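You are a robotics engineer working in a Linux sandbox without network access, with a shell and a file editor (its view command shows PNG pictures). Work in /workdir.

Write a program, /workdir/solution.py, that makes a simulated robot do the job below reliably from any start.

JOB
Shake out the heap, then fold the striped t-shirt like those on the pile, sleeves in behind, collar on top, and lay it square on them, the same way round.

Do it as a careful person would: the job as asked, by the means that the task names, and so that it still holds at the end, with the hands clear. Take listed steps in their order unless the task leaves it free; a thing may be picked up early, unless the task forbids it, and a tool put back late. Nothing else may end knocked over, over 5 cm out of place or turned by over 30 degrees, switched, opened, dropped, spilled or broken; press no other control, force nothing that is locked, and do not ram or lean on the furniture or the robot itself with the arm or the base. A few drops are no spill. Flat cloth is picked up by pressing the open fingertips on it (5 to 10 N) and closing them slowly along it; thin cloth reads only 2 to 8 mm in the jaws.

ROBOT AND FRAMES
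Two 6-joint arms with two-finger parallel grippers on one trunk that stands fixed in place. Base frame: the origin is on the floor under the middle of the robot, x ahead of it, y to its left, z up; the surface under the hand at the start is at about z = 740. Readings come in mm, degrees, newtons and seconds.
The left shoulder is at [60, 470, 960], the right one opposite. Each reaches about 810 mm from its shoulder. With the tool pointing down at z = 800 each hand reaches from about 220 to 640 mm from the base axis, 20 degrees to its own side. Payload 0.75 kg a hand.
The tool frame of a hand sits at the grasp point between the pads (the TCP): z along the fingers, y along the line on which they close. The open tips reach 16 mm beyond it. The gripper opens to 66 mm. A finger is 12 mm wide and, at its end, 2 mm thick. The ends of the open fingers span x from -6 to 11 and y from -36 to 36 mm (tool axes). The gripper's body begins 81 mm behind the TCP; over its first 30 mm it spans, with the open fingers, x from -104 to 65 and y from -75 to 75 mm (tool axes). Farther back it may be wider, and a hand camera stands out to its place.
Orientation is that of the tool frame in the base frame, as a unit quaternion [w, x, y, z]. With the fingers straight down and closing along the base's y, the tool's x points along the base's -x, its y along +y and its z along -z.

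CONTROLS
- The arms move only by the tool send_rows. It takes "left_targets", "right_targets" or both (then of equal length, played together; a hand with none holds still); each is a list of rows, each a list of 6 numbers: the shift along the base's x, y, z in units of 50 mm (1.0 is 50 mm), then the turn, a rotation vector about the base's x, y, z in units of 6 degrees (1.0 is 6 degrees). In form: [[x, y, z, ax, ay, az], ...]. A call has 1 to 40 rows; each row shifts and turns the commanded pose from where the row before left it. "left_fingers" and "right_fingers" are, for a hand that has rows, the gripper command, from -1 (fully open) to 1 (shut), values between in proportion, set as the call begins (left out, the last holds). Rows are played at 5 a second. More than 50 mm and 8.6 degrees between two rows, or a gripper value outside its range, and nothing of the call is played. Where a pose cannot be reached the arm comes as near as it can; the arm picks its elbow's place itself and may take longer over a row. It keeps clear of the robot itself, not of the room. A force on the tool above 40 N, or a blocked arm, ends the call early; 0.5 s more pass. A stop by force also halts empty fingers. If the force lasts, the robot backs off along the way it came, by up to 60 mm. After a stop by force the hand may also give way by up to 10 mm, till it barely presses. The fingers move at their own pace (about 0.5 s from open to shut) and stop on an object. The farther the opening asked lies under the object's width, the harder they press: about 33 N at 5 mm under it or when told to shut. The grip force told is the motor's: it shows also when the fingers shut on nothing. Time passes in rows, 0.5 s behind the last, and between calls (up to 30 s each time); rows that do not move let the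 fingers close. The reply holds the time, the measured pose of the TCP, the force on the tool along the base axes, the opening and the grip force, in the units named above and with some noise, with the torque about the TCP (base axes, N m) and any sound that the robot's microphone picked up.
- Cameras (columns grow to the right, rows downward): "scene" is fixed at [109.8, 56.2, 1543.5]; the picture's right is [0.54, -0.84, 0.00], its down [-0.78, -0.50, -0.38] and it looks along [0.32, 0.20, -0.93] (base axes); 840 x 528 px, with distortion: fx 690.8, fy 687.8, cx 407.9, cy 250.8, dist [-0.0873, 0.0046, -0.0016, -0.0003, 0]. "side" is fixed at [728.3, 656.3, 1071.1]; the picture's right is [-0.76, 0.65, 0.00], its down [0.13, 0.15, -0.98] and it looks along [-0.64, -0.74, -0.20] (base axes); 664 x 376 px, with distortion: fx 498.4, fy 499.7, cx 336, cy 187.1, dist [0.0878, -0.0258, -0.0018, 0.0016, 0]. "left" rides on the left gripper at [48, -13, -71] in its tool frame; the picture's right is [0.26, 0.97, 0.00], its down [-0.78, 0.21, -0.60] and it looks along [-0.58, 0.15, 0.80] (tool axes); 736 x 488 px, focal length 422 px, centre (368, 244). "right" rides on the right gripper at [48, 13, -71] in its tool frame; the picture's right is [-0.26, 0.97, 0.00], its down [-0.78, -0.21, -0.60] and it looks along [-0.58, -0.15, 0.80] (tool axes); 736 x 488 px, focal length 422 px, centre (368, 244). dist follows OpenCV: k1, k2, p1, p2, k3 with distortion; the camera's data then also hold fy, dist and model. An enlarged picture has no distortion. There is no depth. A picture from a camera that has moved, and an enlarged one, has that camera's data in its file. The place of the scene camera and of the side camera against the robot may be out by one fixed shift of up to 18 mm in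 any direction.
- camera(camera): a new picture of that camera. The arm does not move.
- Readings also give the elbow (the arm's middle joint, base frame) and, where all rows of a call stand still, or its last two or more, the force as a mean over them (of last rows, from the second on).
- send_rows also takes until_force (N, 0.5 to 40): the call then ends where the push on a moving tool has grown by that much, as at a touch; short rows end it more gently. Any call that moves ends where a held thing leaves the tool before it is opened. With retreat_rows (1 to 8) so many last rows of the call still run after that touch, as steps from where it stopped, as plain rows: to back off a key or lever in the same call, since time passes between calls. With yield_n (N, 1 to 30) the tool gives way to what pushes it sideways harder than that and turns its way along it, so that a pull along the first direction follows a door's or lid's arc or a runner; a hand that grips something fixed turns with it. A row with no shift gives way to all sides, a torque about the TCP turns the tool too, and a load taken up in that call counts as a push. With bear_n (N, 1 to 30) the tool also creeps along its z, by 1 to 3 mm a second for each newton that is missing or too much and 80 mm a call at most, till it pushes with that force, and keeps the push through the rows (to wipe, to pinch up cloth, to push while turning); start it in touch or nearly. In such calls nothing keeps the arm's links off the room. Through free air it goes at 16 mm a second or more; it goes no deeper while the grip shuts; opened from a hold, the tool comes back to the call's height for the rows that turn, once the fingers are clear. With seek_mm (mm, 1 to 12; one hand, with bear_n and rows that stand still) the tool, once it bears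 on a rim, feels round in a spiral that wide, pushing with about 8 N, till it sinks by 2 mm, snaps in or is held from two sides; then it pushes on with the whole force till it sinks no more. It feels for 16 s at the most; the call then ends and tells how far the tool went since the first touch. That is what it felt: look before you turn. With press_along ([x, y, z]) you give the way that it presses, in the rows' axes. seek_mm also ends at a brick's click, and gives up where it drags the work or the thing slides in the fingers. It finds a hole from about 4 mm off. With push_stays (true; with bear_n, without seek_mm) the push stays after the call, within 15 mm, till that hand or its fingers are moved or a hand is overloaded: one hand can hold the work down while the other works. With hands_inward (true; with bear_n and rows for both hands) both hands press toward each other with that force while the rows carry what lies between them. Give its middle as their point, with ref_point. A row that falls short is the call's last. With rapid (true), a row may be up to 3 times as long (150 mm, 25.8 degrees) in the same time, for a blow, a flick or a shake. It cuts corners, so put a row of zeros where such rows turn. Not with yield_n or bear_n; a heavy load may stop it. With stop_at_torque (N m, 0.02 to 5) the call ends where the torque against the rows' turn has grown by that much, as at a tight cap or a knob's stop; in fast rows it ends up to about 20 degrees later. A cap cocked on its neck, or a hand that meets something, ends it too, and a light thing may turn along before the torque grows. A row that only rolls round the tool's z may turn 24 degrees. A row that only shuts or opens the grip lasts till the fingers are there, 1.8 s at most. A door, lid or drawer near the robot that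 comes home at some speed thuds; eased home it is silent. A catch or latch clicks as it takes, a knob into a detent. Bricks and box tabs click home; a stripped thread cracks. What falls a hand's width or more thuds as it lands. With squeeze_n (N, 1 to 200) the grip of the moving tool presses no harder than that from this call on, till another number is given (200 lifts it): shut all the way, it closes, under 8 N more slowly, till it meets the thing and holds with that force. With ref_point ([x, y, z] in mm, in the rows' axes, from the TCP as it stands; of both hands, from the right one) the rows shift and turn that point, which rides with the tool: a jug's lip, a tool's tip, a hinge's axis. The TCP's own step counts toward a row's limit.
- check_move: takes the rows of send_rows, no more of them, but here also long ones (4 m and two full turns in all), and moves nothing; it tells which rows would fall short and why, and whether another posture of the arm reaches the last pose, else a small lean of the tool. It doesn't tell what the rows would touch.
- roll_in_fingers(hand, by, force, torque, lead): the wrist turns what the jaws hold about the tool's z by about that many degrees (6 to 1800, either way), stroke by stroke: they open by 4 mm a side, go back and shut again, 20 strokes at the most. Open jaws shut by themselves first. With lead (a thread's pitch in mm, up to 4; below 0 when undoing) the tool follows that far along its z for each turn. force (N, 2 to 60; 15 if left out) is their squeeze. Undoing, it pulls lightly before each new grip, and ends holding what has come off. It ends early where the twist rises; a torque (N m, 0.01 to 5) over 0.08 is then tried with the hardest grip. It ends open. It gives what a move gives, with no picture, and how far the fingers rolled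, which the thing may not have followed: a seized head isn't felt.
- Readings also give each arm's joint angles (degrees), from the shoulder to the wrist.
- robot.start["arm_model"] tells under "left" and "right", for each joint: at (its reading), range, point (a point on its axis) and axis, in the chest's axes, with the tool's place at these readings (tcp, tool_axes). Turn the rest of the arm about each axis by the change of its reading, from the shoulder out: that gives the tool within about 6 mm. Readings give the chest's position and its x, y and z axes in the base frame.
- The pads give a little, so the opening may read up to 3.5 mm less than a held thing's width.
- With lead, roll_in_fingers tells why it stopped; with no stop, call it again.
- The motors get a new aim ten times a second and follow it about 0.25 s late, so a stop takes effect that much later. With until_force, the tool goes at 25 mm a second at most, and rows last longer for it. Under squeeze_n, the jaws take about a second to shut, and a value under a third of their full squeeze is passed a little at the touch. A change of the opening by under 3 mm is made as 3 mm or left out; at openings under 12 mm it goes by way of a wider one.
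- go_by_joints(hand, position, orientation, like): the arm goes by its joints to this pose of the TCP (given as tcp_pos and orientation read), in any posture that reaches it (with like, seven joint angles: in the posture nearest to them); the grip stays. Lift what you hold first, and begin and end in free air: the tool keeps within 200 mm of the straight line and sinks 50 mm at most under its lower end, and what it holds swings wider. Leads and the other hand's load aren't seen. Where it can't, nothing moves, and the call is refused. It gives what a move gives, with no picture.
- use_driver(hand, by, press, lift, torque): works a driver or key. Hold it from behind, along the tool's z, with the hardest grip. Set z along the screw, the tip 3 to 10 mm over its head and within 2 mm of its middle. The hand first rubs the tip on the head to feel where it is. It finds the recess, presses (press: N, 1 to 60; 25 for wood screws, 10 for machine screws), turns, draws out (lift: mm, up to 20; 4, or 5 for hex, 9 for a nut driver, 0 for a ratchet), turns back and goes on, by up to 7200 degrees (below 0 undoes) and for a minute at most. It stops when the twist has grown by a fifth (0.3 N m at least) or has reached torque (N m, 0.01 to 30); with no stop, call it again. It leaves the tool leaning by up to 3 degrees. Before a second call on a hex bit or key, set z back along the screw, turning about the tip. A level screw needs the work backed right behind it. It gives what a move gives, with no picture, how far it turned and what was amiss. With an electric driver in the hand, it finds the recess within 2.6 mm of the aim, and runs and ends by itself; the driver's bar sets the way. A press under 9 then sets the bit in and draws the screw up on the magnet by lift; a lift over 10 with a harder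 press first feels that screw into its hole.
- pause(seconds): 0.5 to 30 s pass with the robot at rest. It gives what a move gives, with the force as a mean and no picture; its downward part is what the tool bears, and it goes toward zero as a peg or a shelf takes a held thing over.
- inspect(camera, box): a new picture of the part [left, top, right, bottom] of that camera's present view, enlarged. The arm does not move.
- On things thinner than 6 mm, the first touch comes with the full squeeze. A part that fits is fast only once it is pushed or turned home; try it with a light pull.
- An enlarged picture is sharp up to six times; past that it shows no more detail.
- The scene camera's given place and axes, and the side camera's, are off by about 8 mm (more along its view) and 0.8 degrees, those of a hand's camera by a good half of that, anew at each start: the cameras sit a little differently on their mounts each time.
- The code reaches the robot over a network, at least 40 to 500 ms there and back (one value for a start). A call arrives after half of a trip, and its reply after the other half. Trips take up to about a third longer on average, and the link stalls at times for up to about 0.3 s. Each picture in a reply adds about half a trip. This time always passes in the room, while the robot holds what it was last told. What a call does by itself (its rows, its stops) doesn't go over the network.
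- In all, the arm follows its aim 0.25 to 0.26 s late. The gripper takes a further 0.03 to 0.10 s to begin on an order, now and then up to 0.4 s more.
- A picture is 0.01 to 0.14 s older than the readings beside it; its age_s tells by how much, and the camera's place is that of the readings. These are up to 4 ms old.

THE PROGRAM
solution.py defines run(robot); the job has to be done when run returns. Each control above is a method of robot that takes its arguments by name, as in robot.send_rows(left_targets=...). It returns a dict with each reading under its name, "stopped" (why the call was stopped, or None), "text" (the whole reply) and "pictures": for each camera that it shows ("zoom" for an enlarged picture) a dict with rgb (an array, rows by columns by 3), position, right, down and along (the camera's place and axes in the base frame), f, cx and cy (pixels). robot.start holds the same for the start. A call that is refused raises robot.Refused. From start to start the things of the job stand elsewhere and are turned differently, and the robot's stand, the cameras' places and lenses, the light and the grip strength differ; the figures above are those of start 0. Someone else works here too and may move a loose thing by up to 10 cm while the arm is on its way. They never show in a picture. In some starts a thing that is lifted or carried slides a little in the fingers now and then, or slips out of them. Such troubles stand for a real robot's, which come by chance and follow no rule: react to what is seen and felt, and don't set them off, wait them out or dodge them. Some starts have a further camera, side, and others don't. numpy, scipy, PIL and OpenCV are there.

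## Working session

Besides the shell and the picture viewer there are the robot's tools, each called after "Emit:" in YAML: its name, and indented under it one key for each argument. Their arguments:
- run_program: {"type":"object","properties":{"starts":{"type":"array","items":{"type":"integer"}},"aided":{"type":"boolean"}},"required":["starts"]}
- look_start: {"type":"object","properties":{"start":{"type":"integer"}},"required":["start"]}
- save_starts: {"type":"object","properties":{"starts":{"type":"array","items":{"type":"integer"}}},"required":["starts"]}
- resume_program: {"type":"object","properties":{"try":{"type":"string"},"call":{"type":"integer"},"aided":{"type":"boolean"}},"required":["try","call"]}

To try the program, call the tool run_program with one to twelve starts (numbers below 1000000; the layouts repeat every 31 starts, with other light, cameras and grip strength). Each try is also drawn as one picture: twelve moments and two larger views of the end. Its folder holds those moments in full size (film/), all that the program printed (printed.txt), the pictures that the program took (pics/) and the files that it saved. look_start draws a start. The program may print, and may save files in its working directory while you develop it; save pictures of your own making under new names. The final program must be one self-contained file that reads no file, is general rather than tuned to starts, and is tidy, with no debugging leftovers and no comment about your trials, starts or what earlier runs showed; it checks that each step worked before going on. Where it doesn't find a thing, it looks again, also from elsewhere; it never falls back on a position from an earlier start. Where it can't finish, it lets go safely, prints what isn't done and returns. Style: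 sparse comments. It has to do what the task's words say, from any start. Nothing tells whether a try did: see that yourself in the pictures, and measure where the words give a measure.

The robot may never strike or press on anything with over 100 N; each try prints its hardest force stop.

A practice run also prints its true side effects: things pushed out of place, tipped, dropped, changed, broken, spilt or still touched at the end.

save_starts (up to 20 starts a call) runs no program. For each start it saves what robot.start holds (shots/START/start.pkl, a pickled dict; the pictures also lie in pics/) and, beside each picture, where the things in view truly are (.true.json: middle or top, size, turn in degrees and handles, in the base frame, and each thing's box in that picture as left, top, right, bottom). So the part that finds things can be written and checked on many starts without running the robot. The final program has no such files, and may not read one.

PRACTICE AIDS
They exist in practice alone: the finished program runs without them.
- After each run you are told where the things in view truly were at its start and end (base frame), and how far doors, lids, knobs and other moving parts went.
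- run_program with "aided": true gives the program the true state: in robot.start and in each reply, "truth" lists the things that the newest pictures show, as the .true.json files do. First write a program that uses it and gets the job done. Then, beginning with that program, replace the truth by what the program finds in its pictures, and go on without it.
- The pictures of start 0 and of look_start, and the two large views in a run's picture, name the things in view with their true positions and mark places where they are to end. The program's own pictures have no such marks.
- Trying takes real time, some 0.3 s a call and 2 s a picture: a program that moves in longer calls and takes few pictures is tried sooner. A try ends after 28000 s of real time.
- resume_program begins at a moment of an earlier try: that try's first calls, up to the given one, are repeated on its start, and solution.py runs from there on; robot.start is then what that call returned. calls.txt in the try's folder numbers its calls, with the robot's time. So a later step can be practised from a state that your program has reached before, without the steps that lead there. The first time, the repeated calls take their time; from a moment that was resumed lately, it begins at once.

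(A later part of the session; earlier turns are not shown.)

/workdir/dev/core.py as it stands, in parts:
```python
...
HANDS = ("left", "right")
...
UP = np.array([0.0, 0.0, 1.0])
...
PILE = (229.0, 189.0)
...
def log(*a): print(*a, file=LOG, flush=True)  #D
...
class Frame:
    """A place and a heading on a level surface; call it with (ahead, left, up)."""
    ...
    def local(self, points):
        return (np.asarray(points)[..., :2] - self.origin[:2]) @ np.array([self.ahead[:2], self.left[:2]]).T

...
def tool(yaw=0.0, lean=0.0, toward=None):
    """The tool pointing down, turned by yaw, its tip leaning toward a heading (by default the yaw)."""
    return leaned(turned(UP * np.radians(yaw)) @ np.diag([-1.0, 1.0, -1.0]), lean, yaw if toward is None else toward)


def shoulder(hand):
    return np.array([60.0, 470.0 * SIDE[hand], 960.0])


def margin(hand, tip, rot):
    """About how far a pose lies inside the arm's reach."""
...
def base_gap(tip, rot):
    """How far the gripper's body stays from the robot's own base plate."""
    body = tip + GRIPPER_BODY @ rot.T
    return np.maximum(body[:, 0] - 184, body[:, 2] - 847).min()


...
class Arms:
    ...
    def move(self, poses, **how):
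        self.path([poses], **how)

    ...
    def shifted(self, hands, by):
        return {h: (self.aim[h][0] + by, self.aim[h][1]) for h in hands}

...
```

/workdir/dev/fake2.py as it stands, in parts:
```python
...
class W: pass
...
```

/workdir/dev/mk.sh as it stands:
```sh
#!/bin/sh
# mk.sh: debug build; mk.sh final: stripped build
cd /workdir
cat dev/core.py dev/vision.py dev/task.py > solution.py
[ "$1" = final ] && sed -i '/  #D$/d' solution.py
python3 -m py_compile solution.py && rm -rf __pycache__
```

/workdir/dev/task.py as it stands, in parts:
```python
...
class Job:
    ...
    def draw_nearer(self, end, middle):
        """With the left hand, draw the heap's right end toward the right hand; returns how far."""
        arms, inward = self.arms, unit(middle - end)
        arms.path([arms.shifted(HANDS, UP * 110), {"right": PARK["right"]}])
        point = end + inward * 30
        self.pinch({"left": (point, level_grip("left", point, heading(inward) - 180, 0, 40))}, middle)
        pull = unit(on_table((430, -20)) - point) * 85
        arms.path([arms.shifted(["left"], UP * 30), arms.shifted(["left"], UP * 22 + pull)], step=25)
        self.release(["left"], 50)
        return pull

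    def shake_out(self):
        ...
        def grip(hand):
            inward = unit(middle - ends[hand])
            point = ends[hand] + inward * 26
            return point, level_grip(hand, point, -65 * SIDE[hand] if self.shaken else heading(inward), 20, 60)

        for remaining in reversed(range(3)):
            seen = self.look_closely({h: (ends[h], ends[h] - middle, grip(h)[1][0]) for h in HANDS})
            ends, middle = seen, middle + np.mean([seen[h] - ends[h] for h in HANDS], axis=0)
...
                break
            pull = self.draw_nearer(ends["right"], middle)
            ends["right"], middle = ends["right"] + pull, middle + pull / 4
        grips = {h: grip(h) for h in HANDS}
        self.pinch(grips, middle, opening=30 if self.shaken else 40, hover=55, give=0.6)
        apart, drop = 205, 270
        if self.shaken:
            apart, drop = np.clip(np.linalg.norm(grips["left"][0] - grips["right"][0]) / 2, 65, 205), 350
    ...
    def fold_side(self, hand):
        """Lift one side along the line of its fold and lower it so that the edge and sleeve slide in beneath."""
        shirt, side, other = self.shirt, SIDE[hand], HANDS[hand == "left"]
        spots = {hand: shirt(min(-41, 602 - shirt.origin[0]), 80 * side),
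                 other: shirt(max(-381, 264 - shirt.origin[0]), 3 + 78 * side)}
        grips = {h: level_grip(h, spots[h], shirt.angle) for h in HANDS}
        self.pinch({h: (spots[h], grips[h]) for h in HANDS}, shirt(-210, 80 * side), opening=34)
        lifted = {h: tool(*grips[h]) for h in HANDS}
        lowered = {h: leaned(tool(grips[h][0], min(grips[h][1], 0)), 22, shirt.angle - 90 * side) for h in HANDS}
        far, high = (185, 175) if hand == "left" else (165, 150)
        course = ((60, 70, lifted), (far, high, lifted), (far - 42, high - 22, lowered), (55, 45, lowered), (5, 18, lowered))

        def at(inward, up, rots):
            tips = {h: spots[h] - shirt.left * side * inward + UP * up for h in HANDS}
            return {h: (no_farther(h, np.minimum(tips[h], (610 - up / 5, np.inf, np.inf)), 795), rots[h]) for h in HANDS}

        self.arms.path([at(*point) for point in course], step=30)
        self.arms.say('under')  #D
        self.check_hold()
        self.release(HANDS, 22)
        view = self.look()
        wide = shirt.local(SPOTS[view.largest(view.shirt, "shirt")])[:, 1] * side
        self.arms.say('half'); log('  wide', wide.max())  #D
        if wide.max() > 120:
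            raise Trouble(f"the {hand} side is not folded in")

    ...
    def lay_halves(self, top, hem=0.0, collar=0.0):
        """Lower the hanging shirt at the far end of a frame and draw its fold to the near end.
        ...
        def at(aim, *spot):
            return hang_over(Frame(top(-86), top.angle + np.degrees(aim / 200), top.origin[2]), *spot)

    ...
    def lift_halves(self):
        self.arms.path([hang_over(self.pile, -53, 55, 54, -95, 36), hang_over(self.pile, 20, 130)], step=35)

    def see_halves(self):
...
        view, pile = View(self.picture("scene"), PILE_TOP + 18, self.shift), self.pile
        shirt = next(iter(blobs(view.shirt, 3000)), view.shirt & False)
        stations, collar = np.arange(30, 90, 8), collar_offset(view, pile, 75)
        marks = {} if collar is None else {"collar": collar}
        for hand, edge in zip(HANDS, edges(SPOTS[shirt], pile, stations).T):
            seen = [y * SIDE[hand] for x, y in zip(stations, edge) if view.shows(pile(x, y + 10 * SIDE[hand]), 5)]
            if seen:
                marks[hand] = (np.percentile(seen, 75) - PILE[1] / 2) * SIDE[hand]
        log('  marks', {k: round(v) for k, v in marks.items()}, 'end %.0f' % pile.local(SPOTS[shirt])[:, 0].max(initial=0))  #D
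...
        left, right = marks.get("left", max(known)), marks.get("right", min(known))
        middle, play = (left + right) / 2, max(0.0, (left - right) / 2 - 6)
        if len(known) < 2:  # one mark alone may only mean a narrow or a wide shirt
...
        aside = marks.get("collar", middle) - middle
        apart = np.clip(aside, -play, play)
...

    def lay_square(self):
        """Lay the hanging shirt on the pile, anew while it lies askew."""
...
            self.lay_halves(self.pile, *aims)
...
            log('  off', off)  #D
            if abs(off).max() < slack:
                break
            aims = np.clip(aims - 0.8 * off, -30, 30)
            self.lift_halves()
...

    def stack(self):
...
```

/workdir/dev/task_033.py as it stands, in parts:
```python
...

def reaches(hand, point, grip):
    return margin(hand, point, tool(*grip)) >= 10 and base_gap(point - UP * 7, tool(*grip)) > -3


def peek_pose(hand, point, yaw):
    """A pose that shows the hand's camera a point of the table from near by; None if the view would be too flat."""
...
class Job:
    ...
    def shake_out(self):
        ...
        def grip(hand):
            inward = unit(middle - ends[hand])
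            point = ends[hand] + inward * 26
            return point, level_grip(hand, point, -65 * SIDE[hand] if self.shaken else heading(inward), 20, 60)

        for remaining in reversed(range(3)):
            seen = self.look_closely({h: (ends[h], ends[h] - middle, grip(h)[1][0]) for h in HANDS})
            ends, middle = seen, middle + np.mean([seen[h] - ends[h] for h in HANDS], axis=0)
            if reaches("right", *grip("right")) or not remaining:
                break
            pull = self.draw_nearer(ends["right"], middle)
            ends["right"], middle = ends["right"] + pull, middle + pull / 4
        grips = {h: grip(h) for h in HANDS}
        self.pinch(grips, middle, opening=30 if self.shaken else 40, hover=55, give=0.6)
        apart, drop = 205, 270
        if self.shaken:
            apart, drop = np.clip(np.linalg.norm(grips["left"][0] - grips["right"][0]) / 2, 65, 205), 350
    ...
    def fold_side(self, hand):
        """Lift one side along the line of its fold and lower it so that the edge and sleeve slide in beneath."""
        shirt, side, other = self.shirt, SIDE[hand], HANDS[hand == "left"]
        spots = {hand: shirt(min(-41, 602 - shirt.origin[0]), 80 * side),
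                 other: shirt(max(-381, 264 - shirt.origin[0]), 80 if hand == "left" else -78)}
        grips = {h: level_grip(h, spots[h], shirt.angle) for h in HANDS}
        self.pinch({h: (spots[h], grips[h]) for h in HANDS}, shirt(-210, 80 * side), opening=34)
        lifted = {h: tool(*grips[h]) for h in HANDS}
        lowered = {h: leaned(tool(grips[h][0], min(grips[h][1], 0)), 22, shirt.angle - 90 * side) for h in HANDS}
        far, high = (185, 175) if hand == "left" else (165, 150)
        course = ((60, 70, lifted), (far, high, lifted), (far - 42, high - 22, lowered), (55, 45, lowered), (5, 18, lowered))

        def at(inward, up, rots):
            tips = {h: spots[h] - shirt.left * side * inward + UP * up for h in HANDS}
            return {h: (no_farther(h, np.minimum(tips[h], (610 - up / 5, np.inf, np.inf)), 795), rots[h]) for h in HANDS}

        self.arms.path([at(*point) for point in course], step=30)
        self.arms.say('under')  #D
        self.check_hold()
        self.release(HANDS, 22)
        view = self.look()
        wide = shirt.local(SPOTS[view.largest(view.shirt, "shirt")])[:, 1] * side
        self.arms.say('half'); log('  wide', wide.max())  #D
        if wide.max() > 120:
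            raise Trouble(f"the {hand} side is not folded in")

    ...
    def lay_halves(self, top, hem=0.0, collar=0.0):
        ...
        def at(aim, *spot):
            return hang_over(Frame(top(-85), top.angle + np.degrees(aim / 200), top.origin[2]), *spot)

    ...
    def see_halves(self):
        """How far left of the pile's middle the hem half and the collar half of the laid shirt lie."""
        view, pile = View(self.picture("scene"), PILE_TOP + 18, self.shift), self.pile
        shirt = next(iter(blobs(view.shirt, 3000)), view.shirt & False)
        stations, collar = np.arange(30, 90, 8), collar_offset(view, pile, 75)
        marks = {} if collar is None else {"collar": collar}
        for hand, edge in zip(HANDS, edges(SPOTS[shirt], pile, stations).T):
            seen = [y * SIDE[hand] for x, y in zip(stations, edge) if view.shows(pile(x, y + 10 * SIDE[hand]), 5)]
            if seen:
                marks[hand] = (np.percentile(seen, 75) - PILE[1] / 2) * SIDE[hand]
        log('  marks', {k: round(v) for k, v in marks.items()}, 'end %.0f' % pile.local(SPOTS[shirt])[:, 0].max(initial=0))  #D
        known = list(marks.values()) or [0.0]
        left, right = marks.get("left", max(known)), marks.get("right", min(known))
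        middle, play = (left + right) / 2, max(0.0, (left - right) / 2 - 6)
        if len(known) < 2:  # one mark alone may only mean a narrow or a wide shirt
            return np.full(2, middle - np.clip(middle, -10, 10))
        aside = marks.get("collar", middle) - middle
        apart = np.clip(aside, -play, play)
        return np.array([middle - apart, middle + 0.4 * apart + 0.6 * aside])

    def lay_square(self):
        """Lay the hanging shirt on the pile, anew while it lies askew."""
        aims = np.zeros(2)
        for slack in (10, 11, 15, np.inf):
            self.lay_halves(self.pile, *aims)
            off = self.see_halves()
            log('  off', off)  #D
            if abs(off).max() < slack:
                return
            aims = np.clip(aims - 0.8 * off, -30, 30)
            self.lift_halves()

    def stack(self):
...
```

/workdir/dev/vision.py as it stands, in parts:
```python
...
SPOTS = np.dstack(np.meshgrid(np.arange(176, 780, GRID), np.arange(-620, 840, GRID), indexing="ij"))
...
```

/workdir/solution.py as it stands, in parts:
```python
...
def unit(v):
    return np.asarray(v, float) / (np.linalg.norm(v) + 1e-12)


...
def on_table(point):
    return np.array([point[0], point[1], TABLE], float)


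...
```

View /workdir/view/m.jpg

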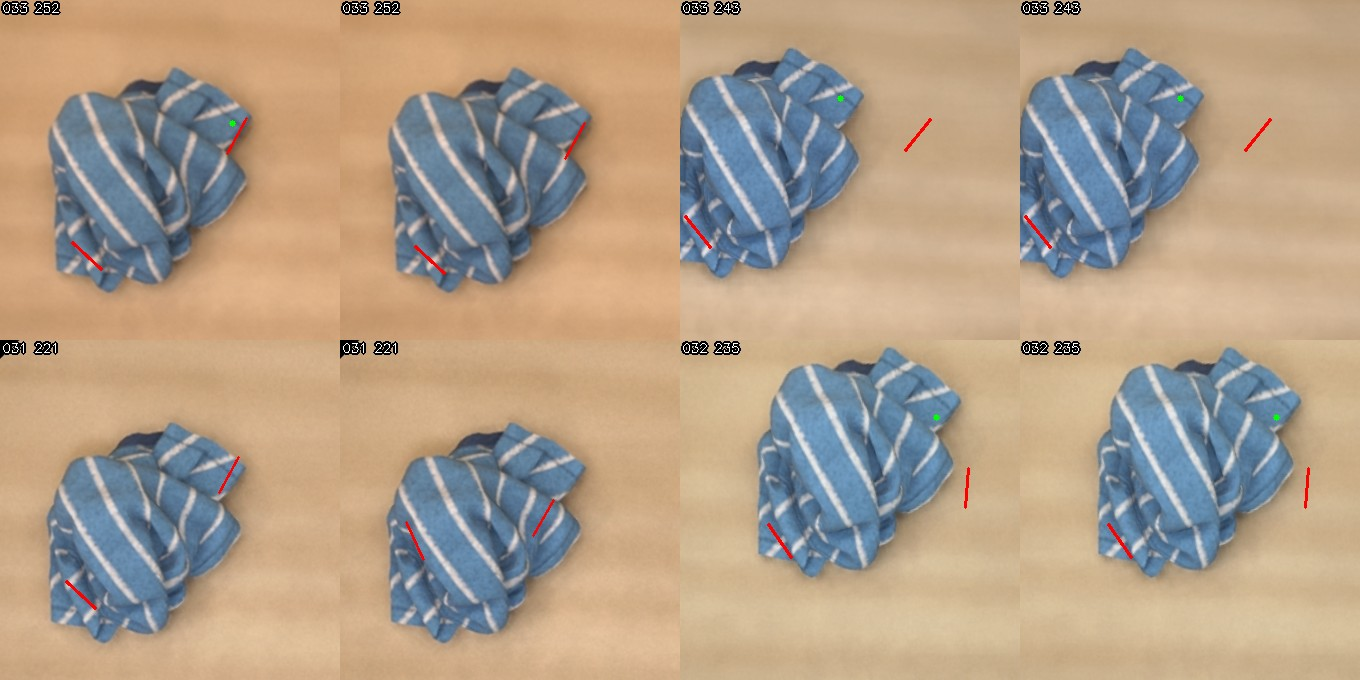

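```bash
cd /workdir; cp dev/task.py dev/task_033.py; python3 - <<'E'
t=open('dev/task.py').read()
def rep(a,b):
    global t
    assert t.count(a)==1,(t.count(a),a)
    t=t.replace(a,b)
rep('''def reaches(hand, point, grip):
    return margin(hand, point, tool(*grip)) >= 10 and base_gap(point - UP * 7, tool(*grip)) > -3


''','')
rep('''            if reaches("right", *grip("right")) or not remaining:''','''            if np.linalg.norm(grip("right")[0] - shoulder("right")) < 701 or not remaining:''')
rep('''80 if hand == "left" else -78)}''','''3 + 78 * side)}''')
rep("Frame(top(-85), top.angle","Frame(top(-86), top.angle")
rep('''        """How far left of the pile's middle the hem half and the collar half of the laid shirt lie."""''','''        """How far left of the pile's middle the hem half and the collar half lie, and how far beyond its end."""''')
rep('''        known = list(marks.values()) or [0.0]
''','''        known, beyond = list(marks.values()) or [0.0], pile.local(SPOTS[shirt])[:, 0].max(initial=0) - PILE[0] / 2
''')
rep("return np.full(2, middle - np.clip(middle, -10, 10))","return np.full(2, middle - np.clip(middle, -10, 10)), beyond")
rep("return np.array([middle - apart, middle + 0.4 * apart + 0.6 * aside])","return np.array([middle - apart, middle + 0.4 * apart + 0.6 * aside]), beyond")
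rep('''        aims = np.zeros(2)
        for slack in (10, 11, 15, np.inf):
            self.lay_halves(self.pile, *aims)
            off = self.see_halves()
            log('  off', off)  #D
            if abs(off).max() < slack:
                return
            aims = np.clip(aims - 0.8 * off, -30, 30)
            self.lift_halves()
''','''        aims = np.array([-2.0, -5.0])
        for slack in (11, 12, 15, np.inf):
            self.lay_halves(self.pile, *aims)
            off, beyond = self.see_halves()
            log('  off', off)  #D
            if abs(off).max() < slack:
                break
            aims = np.clip(aims - 0.8 * off, -30, 30)
            self.lift_halves()
        if beyond > 5:
            self.arms.move(self.arms.shifted(HANDS, -self.pile.ahead * min(beyond, 18)))
''')
open('dev/task.py','w').write(t)
E
grep -n "reaches\|see_halves" dev/task.py dev/fake2.py | cut -c1-160; python3 -c "print((665**2+220**2)**.5)"; dev/mk.sh; python3 dev/fake2.py 4 18 26 2>&1 | cut -c1-200 | head -20
```

```text
dev/task.py:492:    def see_halves(self):
dev/task.py:517:            off, beyond = self.see_halves()
dev/fake2.py:84:sol.Job.see_halves=lambda self:np.array([-12.,12.])*W.sg
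700.446286306095
4 calls 82 t 198 (388,488 @-16.0) [(382,437 @1.7), (352,210 @-0.8), (381,439 @0.8), (386,485 @-10.8)]
18 calls 82 t 197 (389,498 @-16.0) [(375,448 @1.4), (351,215 @1.0), (380,452 @2.7), (388,494 @-12.0)]
26 calls 89 t 210 (364,568 @16.0) [(367,502 @3.5), (340,225 @-4.8), (378,500 @-0.8), (374,563 @20.0)]
```

```bash
cd /workdir; python3 - <<'E'
t=open('dev/task.py').read()
a="pull = unit(on_table((430, -20)) - point) * 85"
assert t.count(a)==1
t=t.replace(a,'pull = unit(on_table((420, -55)) - point) * np.clip(np.linalg.norm(point - shoulder("right")) - 650, 55, 85)')
open('dev/task.py','w').write(t)
f=open('dev/fake2.py').read().replace("np.array([-12.,12.])*W.sg","(np.array([-12.,12.])*W.sg,9.)"); open('dev/fake2.py','w').write(f)
E
dev/mk.sh; python3 dev/fake2.py 4 26 2>&1 | cut -c1-200 | head; grep -c "#D" solution.py
```

```text
4 calls 82 t 199 (388,488 @-16.0) [(375,444 @-2.0), (351,214 @2.6), (380,422 @9.8), (388,492 @-12.0)]
26 calls 89 t 211 (364,568 @16.0) [(374,505 @-1.5), (346,225 @0.2), (375,502 @0.1), (354,562 @19.9)]
48
```

Emit:
run_program:
  starts: [254,255,256,259,260,262,264,266,267,271,274,283]

```text
start 254: the program ran to its end; ended at 221 s after 95 calls; force stops 0; side effects: none; picture: runs/034_start254/film.png
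truly, at the start (base frame, mm): striped t-shirt middle [483.0, -6.0, 772.0], its own corners (two of the hem, then the upper outer ends) [[404.0, -3.0, 741.0], [477.0, -2.0, 741.0], [522.0, -109.0, 741.0], [436.0, 76.0, 741.0]], the middle of its top edge [564.0, -37.0, 745.0], 21% lying open; yo-yo middle [240.0, -320.0, 755.0], turned 90.0 degrees; folded red t-shirt middle [387.0, 466.0, 801.0], turned -73.0 degrees; folded grey t-shirt middle [393.0, 464.0, 780.0], turned -72.0 degrees; folded yellow t-shirt middle [390.0, 467.0, 759.0], turned -74.0 degrees; green shorts middle [423.0, -419.0, 768.0], its own corners (two of the hem, then the upper outer ends) [[377.0, -402.0, 741.0], [404.0, -511.0, 741.0], [454.0, -472.0, 743.0], [471.0, -435.0, 741.0]], the middle of its top edge [543.0, -430.0, 756.0], 25% lying open; t-shirt board middle [391.0, 466.0, 744.0], turned -73.0 degrees
truly, at the end (base frame, mm): striped t-shirt middle [378.0, 475.0, 828.0], its own corners (two of the hem, then the upper outer ends) [[452.0, 503.0, 818.0], [447.0, 437.0, 836.0], [422.0, 459.0, 828.0], [391.0, 490.0, 824.0]], the middle of its top edge [486.0, 503.0, 813.0], 26% lying open; folded red t-shirt middle [385.0, 475.0, 801.0], turned -74.0 degrees; folded grey t-shirt middle [392.0, 475.0, 780.0], turned -73.0 degrees; folded yellow t-shirt middle [389.0, 478.0, 759.0], turned -74.0 degrees; t-shirt board middle [390.0, 474.0, 744.0], turned -73.0 degrees; green shorts middle [423.0, -419.0, 768.0], its own corners (two of the hem, then the upper outer ends) [[377.0, -402.0, 741.0], [404.0, -511.0, 741.0], [454.0, -472.0, 743.0], [471.0, -435.0, 741.0]], the middle of its top edge [543.0, -430.0, 756.0], 25% lying open; whistle middle [213.0, -441.0, 749.0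], turned -98.0 degrees; yo-yo middle [240.0, -320.0, 755.0], turned 90.0 degrees

start 255: the program ran to its end; ended at 248 s after 112 calls; force stops 0; side effects: none; picture: runs/034_start255/film.png
truly, at the start (base frame, mm): striped t-shirt middle [498.0, -82.0, 772.0], its own corners (two of the hem, then the upper outer ends) [[419.0, -89.0, 741.0], [491.0, -78.0, 741.0], [551.0, -178.0, 741.0], [440.0, -7.0, 741.0]], the middle of its top edge [582.0, -101.0, 745.0], 20% lying open; folded red t-shirt middle [373.0, 262.0, 801.0], turned -90.0 degrees; folded grey t-shirt middle [379.0, 259.0, 780.0], turned -89.0 degrees; yo-yo middle [290.0, -470.0, 755.0], turned 90.0 degrees; folded yellow t-shirt middle [376.0, 263.0, 759.0], turned -90.0 degrees; t-shirt board middle [376.0, 262.0, 744.0], turned -90.0 degrees; green shorts middle [473.0, -569.0, 768.0], its own corners (two of the hem, then the upper outer ends) [[427.0, -552.0, 741.0], [454.0, -661.0, 741.0], [504.0, -622.0, 743.0], [521.0, -585.0, 741.0]], the middle of its top edge [593.0, -580.0, 756.0], 25% lying open; whistle middle [263.0, -591.0, 749.0], turned -98.0 degrees
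truly, at the end (base frame, mm): striped t-shirt middle [371.0, 275.0, 826.0], its own corners (two of the hem, then the upper outer ends) [[442.0, 293.0, 820.0], [431.0, 262.0, 813.0], [422.0, 219.0, 821.0], [424.0, 276.0, 821.0]], the middle of its top edge [484.0, 288.0, 789.0], 27% lying open; whistle middle [263.0, -591.0, 749.0], turned -98.0 degrees; yo-yo middle [290.0, -470.0, 755.0], turned 90.0 degrees; green shorts middle [473.0, -569.0, 768.0], its own corners (two of the hem, then the upper outer ends) [[427.0, -552.0, 741.0], [454.0, -661.0, 741.0], [504.0, -622.0, 743.0], [521.0, -585.0, 741.0]], the middle of its top edge [593.0, -580.0, 756.0], 25% lying open; folded red t-shirt middle [362.0, 267.0, 801.0], turned -84.0 degrees; folded grey t-shirt middle [370.0, 266.0, 780.0], turned -84.0 degrees; folded yellow t-shirt middle [366.0, 266.0, 759.0], turned -86.0 degrees

start 256: the program ran to its end; ended at 193 s after 88 calls; force stops 0; side effects: none; picture: runs/034_start256/film.png
truly, at the start (base frame, mm): striped t-shirt middle [454.0, 79.0, 772.0], its own corners (two of the hem, then the upper outer ends) [[376.0, 64.0, 741.0], [447.0, 81.0, 741.0], [515.0, -13.0, 741.0], [390.0, 148.0, 741.0]], the middle of its top edge [540.0, 66.0, 745.0], 20% lying open; folded red t-shirt middle [320.0, 440.0, 801.0], turned -88.0 degrees; folded grey t-shirt middle [327.0, 438.0, 780.0], turned -87.0 degrees; folded yellow t-shirt middle [323.0, 440.0, 759.0], turned -89.0 degrees; t-shirt board middle [323.0, 439.0, 744.0], turned -88.0 degrees; yo-yo middle [240.0, -320.0, 755.0], turned 90.0 degrees; green shorts middle [423.0, -419.0, 768.0], its own corners (two of the hem, then the upper outer ends) [[377.0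, -402.0, 741.0], [404.0, -511.0, 741.0], [454.0, -472.0, 743.0], [471.0, -435.0, 741.0]], the middle of its top edge [543.0, -430.0, 756.0], 25% lying open
truly, at the end (base frame, mm): striped t-shirt middle [304.0, 420.0, 826.0], its own corners (two of the hem, then the upper outer ends) [[349.0, 417.0, 821.0], [357.0, 394.0, 826.0], [375.0, 428.0, 819.0], [330.0, 445.0, 832.0]], the middle of its top edge [427.0, 444.0, 811.0], 31% lying open; folded red t-shirt middle [310.0, 427.0, 801.0], turned -85.0 degrees; folded grey t-shirt middle [317.0, 423.0, 780.0], turned -87.0 degrees; folded yellow t-shirt middle [313.0, 425.0, 759.0], turned -88.0 degrees; t-shirt board middle [315.0, 424.0, 744.0], turned -87.0 degrees; green shorts middle [423.0, -419.0, 768.0], its own corners (two of the hem, then the upper outer ends) [[377.0, -402.0, 741.0], [404.0, -511.0, 741.0], [454.0, -472.0, 743.0], [471.0, -435.0, 741.0]], the middle of its top edge [543.0, -430.0, 756.0], 25% lying open; whistle middle [213.0, -441.0, 749.0], turned -98.0 degrees; yo-yo middle [240.0, -320.0, 755.0], turned 90.0 degrees

start 259: the program ran to its end; ended at 305 s after 126 calls; force stops 2, the hardest at 40 N; side effects: none; picture: runs/034_start259/film.png
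truly, at the start (base frame, mm): striped t-shirt middle [429.0, 143.0, 772.0], its own corners (two of the hem, then the upper outer ends) [[355.0, 171.0, 741.0], [425.0, 149.0, 741.0], [435.0, 33.0, 741.0], [410.0, 236.0, 741.0]], the middle of its top edge [497.0, 89.0, 745.0], 21% lying open; yo-yo middle [240.0, -170.0, 755.0], turned 90.0 degrees; green shorts middle [423.0, -269.0, 768.0], its own corners (two of the hem, then the upper outer ends) [[377.0, -252.0, 741.0], [404.0, -361.0, 741.0], [454.0, -322.0, 743.0], [471.0, -285.0, 741.0]], the middle of its top edge [543.0, -280.0, 756.0], 25% lying open; folded red t-shirt middle [325.0, 598.0, 801.0], turned -94.0 degrees; folded grey t-shirt middle [328.0, 590.0, 780.0], turned -94.0 degrees; folded yellow t-shirt middle [327.0, 598.0, 759.0], turned -95.0 degrees; t-shirt board middle [328.0, 597.0, 744.0], turned -95.0 degrees
truly, at the end (base frame, mm): striped t-shirt middle [310.0, 608.0, 830.0], its own corners (two of the hem, then the upper outer ends) [[395.0, 633.0, 818.0], [377.0, 583.0, 820.0], [365.0, 592.0, 830.0], [344.0, 613.0, 833.0]], the middle of its top edge [425.0, 614.0, 816.0], 26% lying open; folded red t-shirt middle [327.0, 607.0, 801.0], turned -90.0 degrees; folded grey t-shirt middle [337.0, 605.0, 780.0], turned -89.0 degrees; folded yellow t-shirt middle [333.0, 609.0, 759.0], turned -90.0 degrees; t-shirt board middle [334.0, 604.0, 744.0], turned -88.0 degrees; green shorts middle [423.0, -269.0, 768.0], its own corners (two of the hem, then the upper outer ends) [[377.0, -252.0, 741.0], [404.0, -361.0, 741.0], [454.0, -322.0, 743.0], [471.0, -285.0, 741.0]], the middle of its top edge [543.0, -280.0, 756.0], 25% lying open
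put_pile_back: a move was cut short (stopped in row 12 (left hand): the force on the tool passed its limit at 40 N (the readings are from after the stop); the commanded pose is now the measured one)
put_pile_back: a move was cut short (stopped in row 12 (left hand): the force on the tool passed its limit at 40 N (the readings are from after the stop); the commanded pose is now the measured one)

start 260: the program ran to its end; ended at 307 s after 117 calls; force stops 0; side effects: none; picture: runs/034_start260/film.png
truly, at the start (base frame, mm): striped t-shirt middle [440.0, -25.0, 772.0], its own corners (two of the hem, then the upper outer ends) [[369.0, -61.0, 741.0], [432.0, -25.0, 741.0], [525.0, -96.0, 741.0], [359.0, 23.0, 741.0]], the middle of its top edge [526.0, -12.0, 745.0], 20% lying open; yo-yo middle [240.0, -420.0, 755.0], turned 90.0 degrees; folded red t-shirt middle [361.0, 336.0, 801.0], turned -114.0 degrees; folded grey t-shirt middle [361.0, 333.0, 780.0], turned -114.0 degrees; green shorts middle [423.0, -519.0, 768.0], its own corners (two of the hem, then the upper outer ends) [[377.0, -502.0, 741.0], [404.0, -611.0, 741.0], [454.0, -572.0, 743.0], [471.0, -535.0, 741.0]], the middle of its top edge [543.0, -530.0, 756.0], 25% lying open; folded yellow t-shirt middle [364.0, 335.0, 759.0], turned -115.0 degrees; t-shirt board middle [364.0, 334.0, 744.0], turned -114.0 degrees
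truly, at the end (base frame, mm): striped t-shirt middle [351.0, 352.0, 828.0], its own corners (two of the hem, then the upper outer ends) [[415.0, 324.0, 821.0], [400.0, 286.0, 818.0], [390.0, 313.0, 817.0], [378.0, 350.0, 829.0]], the middle of its top edge [453.0, 303.0, 813.0], 29% lying open; green shorts middle [423.0, -519.0, 768.0], its own corners (two of the hem, then the upper outer ends) [[377.0, -502.0, 741.0], [404.0, -611.0, 741.0], [454.0, -572.0, 743.0], [471.0, -535.0, 741.0]], the middle of its top edge [543.0, -530.0, 756.0], 25% lying open; folded red t-shirt middle [356.0, 346.0, 801.0], turned -113.0 degrees; whistle middle [213.0, -541.0, 749.0], turned -98.0 degrees; yo-yo middle [240.0, -420.0, 755.0], turned 90.0 degrees; folded grey t-shirt middle [356.0, 342.0, 780.0], turned -113.0 degrees; folded yellow t-shirt middle [359.0, 345.0, 759.0], turned -114.0 degrees; t-shirt board middle [360.0, 345.0, 744.0], turned -114.0 degrees

start 262: the program ran to its end; ended at 267 s after 102 calls; force stops 0; side effects: none; picture: runs/034_start262/film.png
truly, at the start (base frame, mm): striped t-shirt middle [441.0, 166.0, 772.0], its own corners (two of the hem, then the upper outer ends) [[369.0, 132.0, 741.0], [434.0, 167.0, 741.0], [524.0, 93.0, 741.0], [362.0, 217.0, 741.0]], the middle of its top edge [528.0, 176.0, 745.0], 20% lying open; yo-yo middle [240.0, -220.0, 755.0], turned 90.0 degrees; folded red t-shirt middle [328.0, 558.0, 801.0], turned -97.0 degrees; folded grey t-shirt middle [331.0, 548.0, 780.0], turned -97.0 degrees; folded yellow t-shirt middle [331.0, 558.0, 759.0], turned -98.0 degrees; green shorts middle [423.0, -319.0, 768.0], its own corners (two of the hem, then the upper outer ends)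 [[378.0, -302.0, 741.0], [404.0, -411.0, 741.0], [454.0, -372.0, 743.0], [471.0, -335.0, 741.0]], the middle of its top edge [543.0, -329.0, 756.0], 25% lying open; t-shirt board middle [331.0, 557.0, 744.0], turned -97.0 degrees; whistle middle [213.0, -341.0, 749.0], turned -98.0 degrees
truly, at the end (base frame, mm): striped t-shirt middle [313.0, 563.0, 827.0], its own corners (two of the hem, then the upper outer ends) [[396.0, 578.0, 824.0], [344.0, 487.0, 832.0], [375.0, 528.0, 817.0], [362.0, 570.0, 822.0]], the middle of its top edge [430.0, 555.0, 816.0], 29% lying open; folded red t-shirt middle [326.0, 561.0, 801.0], turned -101.0 degrees; folded grey t-shirt middle [332.0, 551.0, 780.0], turned -99.0 degrees; folded yellow t-shirt middle [332.0, 563.0, 759.0], turned -101.0 degrees; t-shirt board middle [333.0, 561.0, 744.0], turned -100.0 degrees; green shorts middle [423.0, -319.0, 768.0], its own corners (two of the hem, then the upper outer ends) [[378.0, -302.0, 741.0], [404.0, -411.0, 741.0], [454.0, -372.0, 743.0], [471.0, -335.0, 741.0]], the middle of its top edge [543.0, -329.0, 756.0], 25% lying open; whistle middle [213.0, -341.0, 749.0], turned -98.0 degrees

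start 264: the program ran to its end; ended at 242 s after 103 calls; force stops 0; side effects: none; picture: runs/034_start264/film.png
truly, at the start (base frame, mm): striped t-shirt middle [444.0, 115.0, 772.0], its own corners (two of the hem, then the upper outer ends) [[366.0, 102.0, 741.0], [437.0, 118.0, 741.0], [503.0, 21.0, 741.0], [382.0, 186.0, 741.0]], the middle of its top edge [530.0, 100.0, 745.0], 21% lying open; folded red t-shirt middle [387.0, 540.0, 801.0], turned -90.0 degrees; folded grey t-shirt middle [393.0, 536.0, 780.0], turned -89.0 degrees; folded yellow t-shirt middle [389.0, 541.0, 759.0], turned -91.0 degrees; yo-yo middle [240.0, -220.0, 755.0], turned 90.0 degrees; t-shirt board middle [390.0, 540.0, 744.0], turned -90.0 degrees; green shorts middle [423.0, -319.0, 768.0], its own corners (two of the hem, then the upper outer ends) [[377.0, -302.0, 741.0], [404.0, -411.0, 741.0], [454.0, -372.0, 743.0], [471.0, -335.0, 741.0]], the middle of its top edge [543.0, -330.0, 756.0], 25% lying open; whistle middle [213.0, -341.0, 749.0], turned -98.0 degrees
truly, at the end (base frame, mm): striped t-shirt middle [388.0, 548.0, 829.0], its own corners (two of the hem, then the upper outer ends) [[462.0, 527.0, 817.0], [447.0, 494.0, 816.0], [448.0, 498.0, 822.0], [425.0, 551.0, 836.0]], the middle of its top edge [505.0, 546.0, 821.0], 28% lying open; folded red t-shirt middle [401.0, 542.0, 801.0], turned -94.0 degrees; folded grey t-shirt middle [408.0, 538.0, 780.0], turned -92.0 degrees; folded yellow t-shirt middle [407.0, 544.0, 759.0], turned -94.0 degrees; t-shirt board middle [408.0, 542.0, 744.0], turned -93.0 degrees; green shorts middle [423.0, -319.0, 768.0], its own corners (two of the hem, then the upper outer ends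) [[377.0, -302.0, 741.0], [404.0, -411.0, 741.0], [454.0, -372.0, 743.0], [471.0, -335.0, 741.0]], the middle of its top edge [543.0, -330.0, 756.0], 25% lying open; whistle middle [213.0, -341.0, 749.0], turned -98.0 degrees

start 266: the program ran to its end; ended at 242 s after 104 calls; force stops 0; side effects: none; picture: runs/034_start266/film.png
truly, at the start (base frame, mm): striped t-shirt middle [482.0, 136.0, 772.0], its own corners (two of the hem, then the upper outer ends) [[404.0, 121.0, 741.0], [475.0, 139.0, 741.0], [543.0, 44.0, 741.0], [417.0, 205.0, 741.0]], the middle of its top edge [568.0, 124.0, 745.0], 21% lying open; yo-yo middle [240.0, -270.0, 755.0], turned 90.0 degrees; folded red t-shirt middle [386.0, 500.0, 801.0], turned -106.0 degrees; folded grey t-shirt middle [388.0, 491.0, 780.0], turned -105.0 degrees; folded yellow t-shirt middle [389.0, 499.0, 759.0], turned -107.0 degrees; t-shirt board middle [389.0, 498.0, 744.0], turned -106.0 degrees
truly, at the end (base frame, mm): striped t-shirt middle [372.0, 513.0, 829.0], its own corners (two of the hem, then the upper outer ends) [[465.0, 494.0, 817.0], [425.0, 468.0, 818.0], [397.0, 477.0, 828.0], [394.0, 504.0, 831.0]], the middle of its top edge [477.0, 491.0, 814.0], 26% lying open; folded red t-shirt middle [383.0, 511.0, 801.0], turned -106.0 degrees; folded grey t-shirt middle [388.0, 504.0, 780.0], turned -106.0 degrees; folded yellow t-shirt middle [389.0, 512.0, 759.0], turned -107.0 degrees; t-shirt board middle [390.0, 508.0, 744.0], turned -104.0 degrees; green shorts middle [423.0, -369.0, 768.0], its own corners (two of the hem, then the upper outer ends) [[378.0, -352.0, 741.0], [404.0, -461.0, 741.0], [454.0, -422.0, 743.0], [471.0, -385.0, 741.0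]], the middle of its top edge [543.0, -379.0, 756.0], 25% lying open; whistle middle [213.0, -391.0, 749.0], turned -98.0 degrees

start 267: the program ran to its end; ended at 271 s after 103 calls; force stops 0; side effects: none; picture: runs/034_start267/film.png
truly, at the start (base frame, mm): striped t-shirt middle [460.0, 116.0, 772.0], its own corners (two of the hem, then the upper outer ends) [[389.0, 80.0, 741.0], [452.0, 116.0, 741.0], [545.0, 45.0, 741.0], [379.0, 164.0, 741.0]], the middle of its top edge [546.0, 129.0, 745.0], 21% lying open; folded red t-shirt middle [335.0, 478.0, 801.0], turned -102.0 degrees; yo-yo middle [240.0, -270.0, 755.0], turned 90.0 degrees; folded grey t-shirt middle [337.0, 467.0, 780.0], turned -102.0 degrees; folded yellow t-shirt middle [338.0, 478.0, 759.0], turned -103.0 degrees; t-shirt board middle [338.0, 477.0, 744.0], turned -102.0 degrees
truly, at the end (base frame, mm): striped t-shirt middle [333.0, 474.0, 829.0], its own corners (two of the hem, then the upper outer ends) [[391.0, 448.0, 825.0], [386.0, 415.0, 833.0], [369.0, 476.0, 835.0], [384.0, 495.0, 832.0]], the middle of its top edge [445.0, 449.0, 820.0], 26% lying open; folded red t-shirt middle [346.0, 469.0, 801.0], turned -102.0 degrees; folded grey t-shirt middle [350.0, 458.0, 780.0], turned -101.0 degrees; folded yellow t-shirt middle [350.0, 470.0, 759.0], turned -102.0 degrees; t-shirt board middle [352.0, 471.0, 744.0], turned -102.0 degrees; green shorts middle [423.0, -369.0, 768.0], its own corners (two of the hem, then the upper outer ends) [[377.0, -352.0, 741.0], [404.0, -461.0, 741.0], [454.0, -422.0, 743.0], [471.0, -385.0, 741.0]], the middle of its top edge [543.0, -380.0, 756.0], 25% lying open; whistle middle [213.0,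 -391.0, 749.0], turned -98.0 degrees

start 271: the program ran to its end; ended at 625 s after 256 calls; force stops 1, the hardest at 40 N; side effects: none; picture: runs/034_start271/film.png
truly, at the start (base frame, mm): striped t-shirt middle [480.0, 105.0, 772.0], its own corners (two of the hem, then the upper outer ends) [[402.0, 92.0, 741.0], [473.0, 108.0, 741.0], [539.0, 11.0, 741.0], [418.0, 176.0, 741.0]], the middle of its top edge [566.0, 90.0, 745.0], 21% lying open; folded red t-shirt middle [366.0, 518.0, 801.0], turned -118.0 degrees; folded grey t-shirt middle [366.0, 516.0, 780.0], turned -117.0 degrees; folded yellow t-shirt middle [369.0, 517.0, 759.0], turned -119.0 degrees; t-shirt board middle [369.0, 515.0, 744.0], turned -118.0 degrees; yo-yo middle [240.0, -220.0, 755.0], turned 90.0 degrees; green shorts middle [423.0, -319.0, 768.0], its own corners (two of the hem, then the upper outer ends) [[377.0, -302.0, 741.0], [404.0, -411.0, 741.0], [454.0, -372.0, 743.0], [471.0, -335.0, 741.0]], the middle of its top edge [543.0, -330.0, 756.0], 25% lying open; whistle middle [213.0, -341.0, 749.0], turned -98.0 degrees
truly, at the end (base frame, mm): striped t-shirt middle [364.0, 529.0, 831.0], its own corners (two of the hem, then the upper outer ends) [[427.0, 470.0, 817.0], [407.0, 455.0, 835.0], [384.0, 513.0, 825.0], [403.0, 545.0, 820.0]], the middle of its top edge [458.0, 475.0, 827.0], 23% lying open; folded red t-shirt middle [378.0, 511.0, 801.0], turned -123.0 degrees; folded grey t-shirt middle [381.0, 510.0, 780.0], turned -121.0 degrees; folded yellow t-shirt middle [385.0, 511.0, 759.0], turned -123.0 degrees; t-shirt board middle [386.0, 510.0, 744.0], turned -123.0 degrees; green shorts middle [423.0, -319.0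, 768.0], its own corners (two of the hem, then the upper outer ends) [[377.0, -302.0, 741.0], [404.0, -411.0, 741.0], [454.0, -372.0, 743.0], [471.0, -335.0, 741.0]], the middle of its top edge [543.0, -330.0, 756.0], 25% lying open; whistle middle [213.0, -341.0, 749.0], turned -98.0 degrees
shake_out: a move was cut short (stopped in row 3 (left hand): the held thing left the tool; the commanded pose is now the measured one)
spread: the hem's corners are still folded under

start 274: the program ran to its end; ended at 329 s after 141 calls; force stops 0; side effects: none; picture: runs/034_start274/film.png
truly, at the start (base frame, mm): striped t-shirt middle [454.0, 227.0, 772.0], its own corners (two of the hem, then the upper outer ends) [[377.0, 207.0, 741.0], [447.0, 229.0, 741.0], [522.0, 140.0, 741.0], [385.0, 291.0, 741.0]], the middle of its top edge [541.0, 222.0, 745.0], 20% lying open; yo-yo middle [240.0, -170.0, 755.0], turned 90.0 degrees; folded red t-shirt middle [360.0, 568.0, 801.0], turned -74.0 degrees; green shorts middle [423.0, -269.0, 768.0], its own corners (two of the hem, then the upper outer ends) [[378.0, -252.0, 741.0], [404.0, -361.0, 741.0], [454.0, -322.0, 743.0], [471.0, -285.0, 741.0]], the middle of its top edge [543.0, -279.0, 756.0], 25% lying open; folded grey t-shirt middle [366.0, 566.0, 780.0], turned -74.0 degrees; folded yellow t-shirt middle [363.0, 569.0, 759.0], turned -75.0 degrees; t-shirt board middle [364.0, 568.0, 744.0], turned -74.0 degrees
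truly, at the end (base frame, mm): striped t-shirt middle [356.0, 567.0, 825.0], its own corners (two of the hem, then the upper outer ends) [[429.0, 606.0, 817.0], [439.0, 555.0, 817.0], [416.0, 591.0, 825.0], [388.0, 585.0, 837.0]], the middle of its top edge [459.0, 614.0, 813.0], 30% lying open; folded red t-shirt middle [363.0, 572.0, 801.0], turned -73.0 degrees; folded grey t-shirt middle [373.0, 573.0, 780.0], turned -71.0 degrees; folded yellow t-shirt middle [370.0, 577.0, 759.0], turned -73.0 degrees; t-shirt board middle [373.0, 574.0, 744.0], turned -71.0 degrees; green shorts middle [423.0, -269.0, 768.0], its own corners (two of the hem, then the upper outer ends) [[378.0, -252.0, 741.0], [404.0, -361.0, 741.0], [454.0, -322.0, 743.0], [471.0, -285.0, 741.0]], the middle of its top edge [543.0, -279.0, 756.0], 25% lying open

start 283: the program ran to its end; ended at 240 s after 105 calls; force stops 0; side effects: none; picture: runs/034_start283/film.png
truly, at the start (base frame, mm): striped t-shirt middle [432.0, 158.0, 772.0], its own corners (two of the hem, then the upper outer ends) [[355.0, 141.0, 741.0], [425.0, 160.0, 741.0], [497.0, 68.0, 741.0], [366.0, 225.0, 741.0]], the middle of its top edge [519.0, 149.0, 745.0], 20% lying open; folded red t-shirt middle [385.0, 489.0, 801.0], turned -106.0 degrees; folded grey t-shirt middle [387.0, 480.0, 780.0], turned -105.0 degrees; yo-yo middle [240.0, -270.0, 755.0], turned 90.0 degrees; folded yellow t-shirt middle [388.0, 489.0, 759.0], turned -107.0 degrees; t-shirt board middle [388.0, 487.0, 744.0], turned -106.0 degrees; green shorts middle [423.0, -369.0, 768.0], its own corners (two of the hem, then the upper outer ends) [[377.0, -352.0, 741.0], [404.0, -461.0, 741.0], [454.0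, -422.0, 743.0], [471.0, -385.0, 741.0]], the middle of its top edge [543.0, -380.0, 756.0], 25% lying open; whistle middle [213.0, -391.0, 749.0], turned -98.0 degrees
truly, at the end (base frame, mm): striped t-shirt middle [368.0, 504.0, 832.0], its own corners (two of the hem, then the upper outer ends) [[438.0, 483.0, 823.0], [416.0, 419.0, 830.0], [402.0, 459.0, 828.0], [378.0, 511.0, 831.0]], the middle of its top edge [459.0, 482.0, 813.0], 24% lying open; folded red t-shirt middle [376.0, 500.0, 801.0], turned -106.0 degrees; folded grey t-shirt middle [381.0, 492.0, 780.0], turned -105.0 degrees; folded yellow t-shirt middle [382.0, 501.0, 759.0], turned -106.0 degrees; t-shirt board middle [383.0, 499.0, 744.0], turned -105.0 degrees; green shorts middle [423.0, -369.0, 768.0], its own corners (two of the hem, then the upper outer ends) [[377.0, -352.0, 741.0], [404.0, -461.0, 741.0], [454.0, -422.0, 743.0], [471.0, -385.0, 741.0]], the middle of its top edge [543.0, -380.0, 756.0], 25% lying open; whistle middle [213.0, -391.0, 749.0], turned -98.0 degrees
```

```bash
cd /workdir && wc -l dev/core.py dev/vision.py dev/task.py solution.py && cat dev/mk.sh && ls runs | tail -15
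```

```text
  223 dev/core.py
  130 dev/vision.py
  616 dev/task.py
  969 solution.py
 1938 total
#!/bin/sh
# mk.sh: debug build; mk.sh final: stripped build
cd /workdir
cat dev/core.py dev/vision.py dev/task.py > solution.py
[ "$1" = final ] && sed -i '/  #D$/d' solution.py
python3 -m py_compile solution.py && rm -rf __pycache__
033_start251
033_start252
033_start253
034_start254
034_start255
034_start256
034_start259
034_start260
034_start262
034_start264
034_start266
034_start267
034_start271
034_start274
034_start283
```

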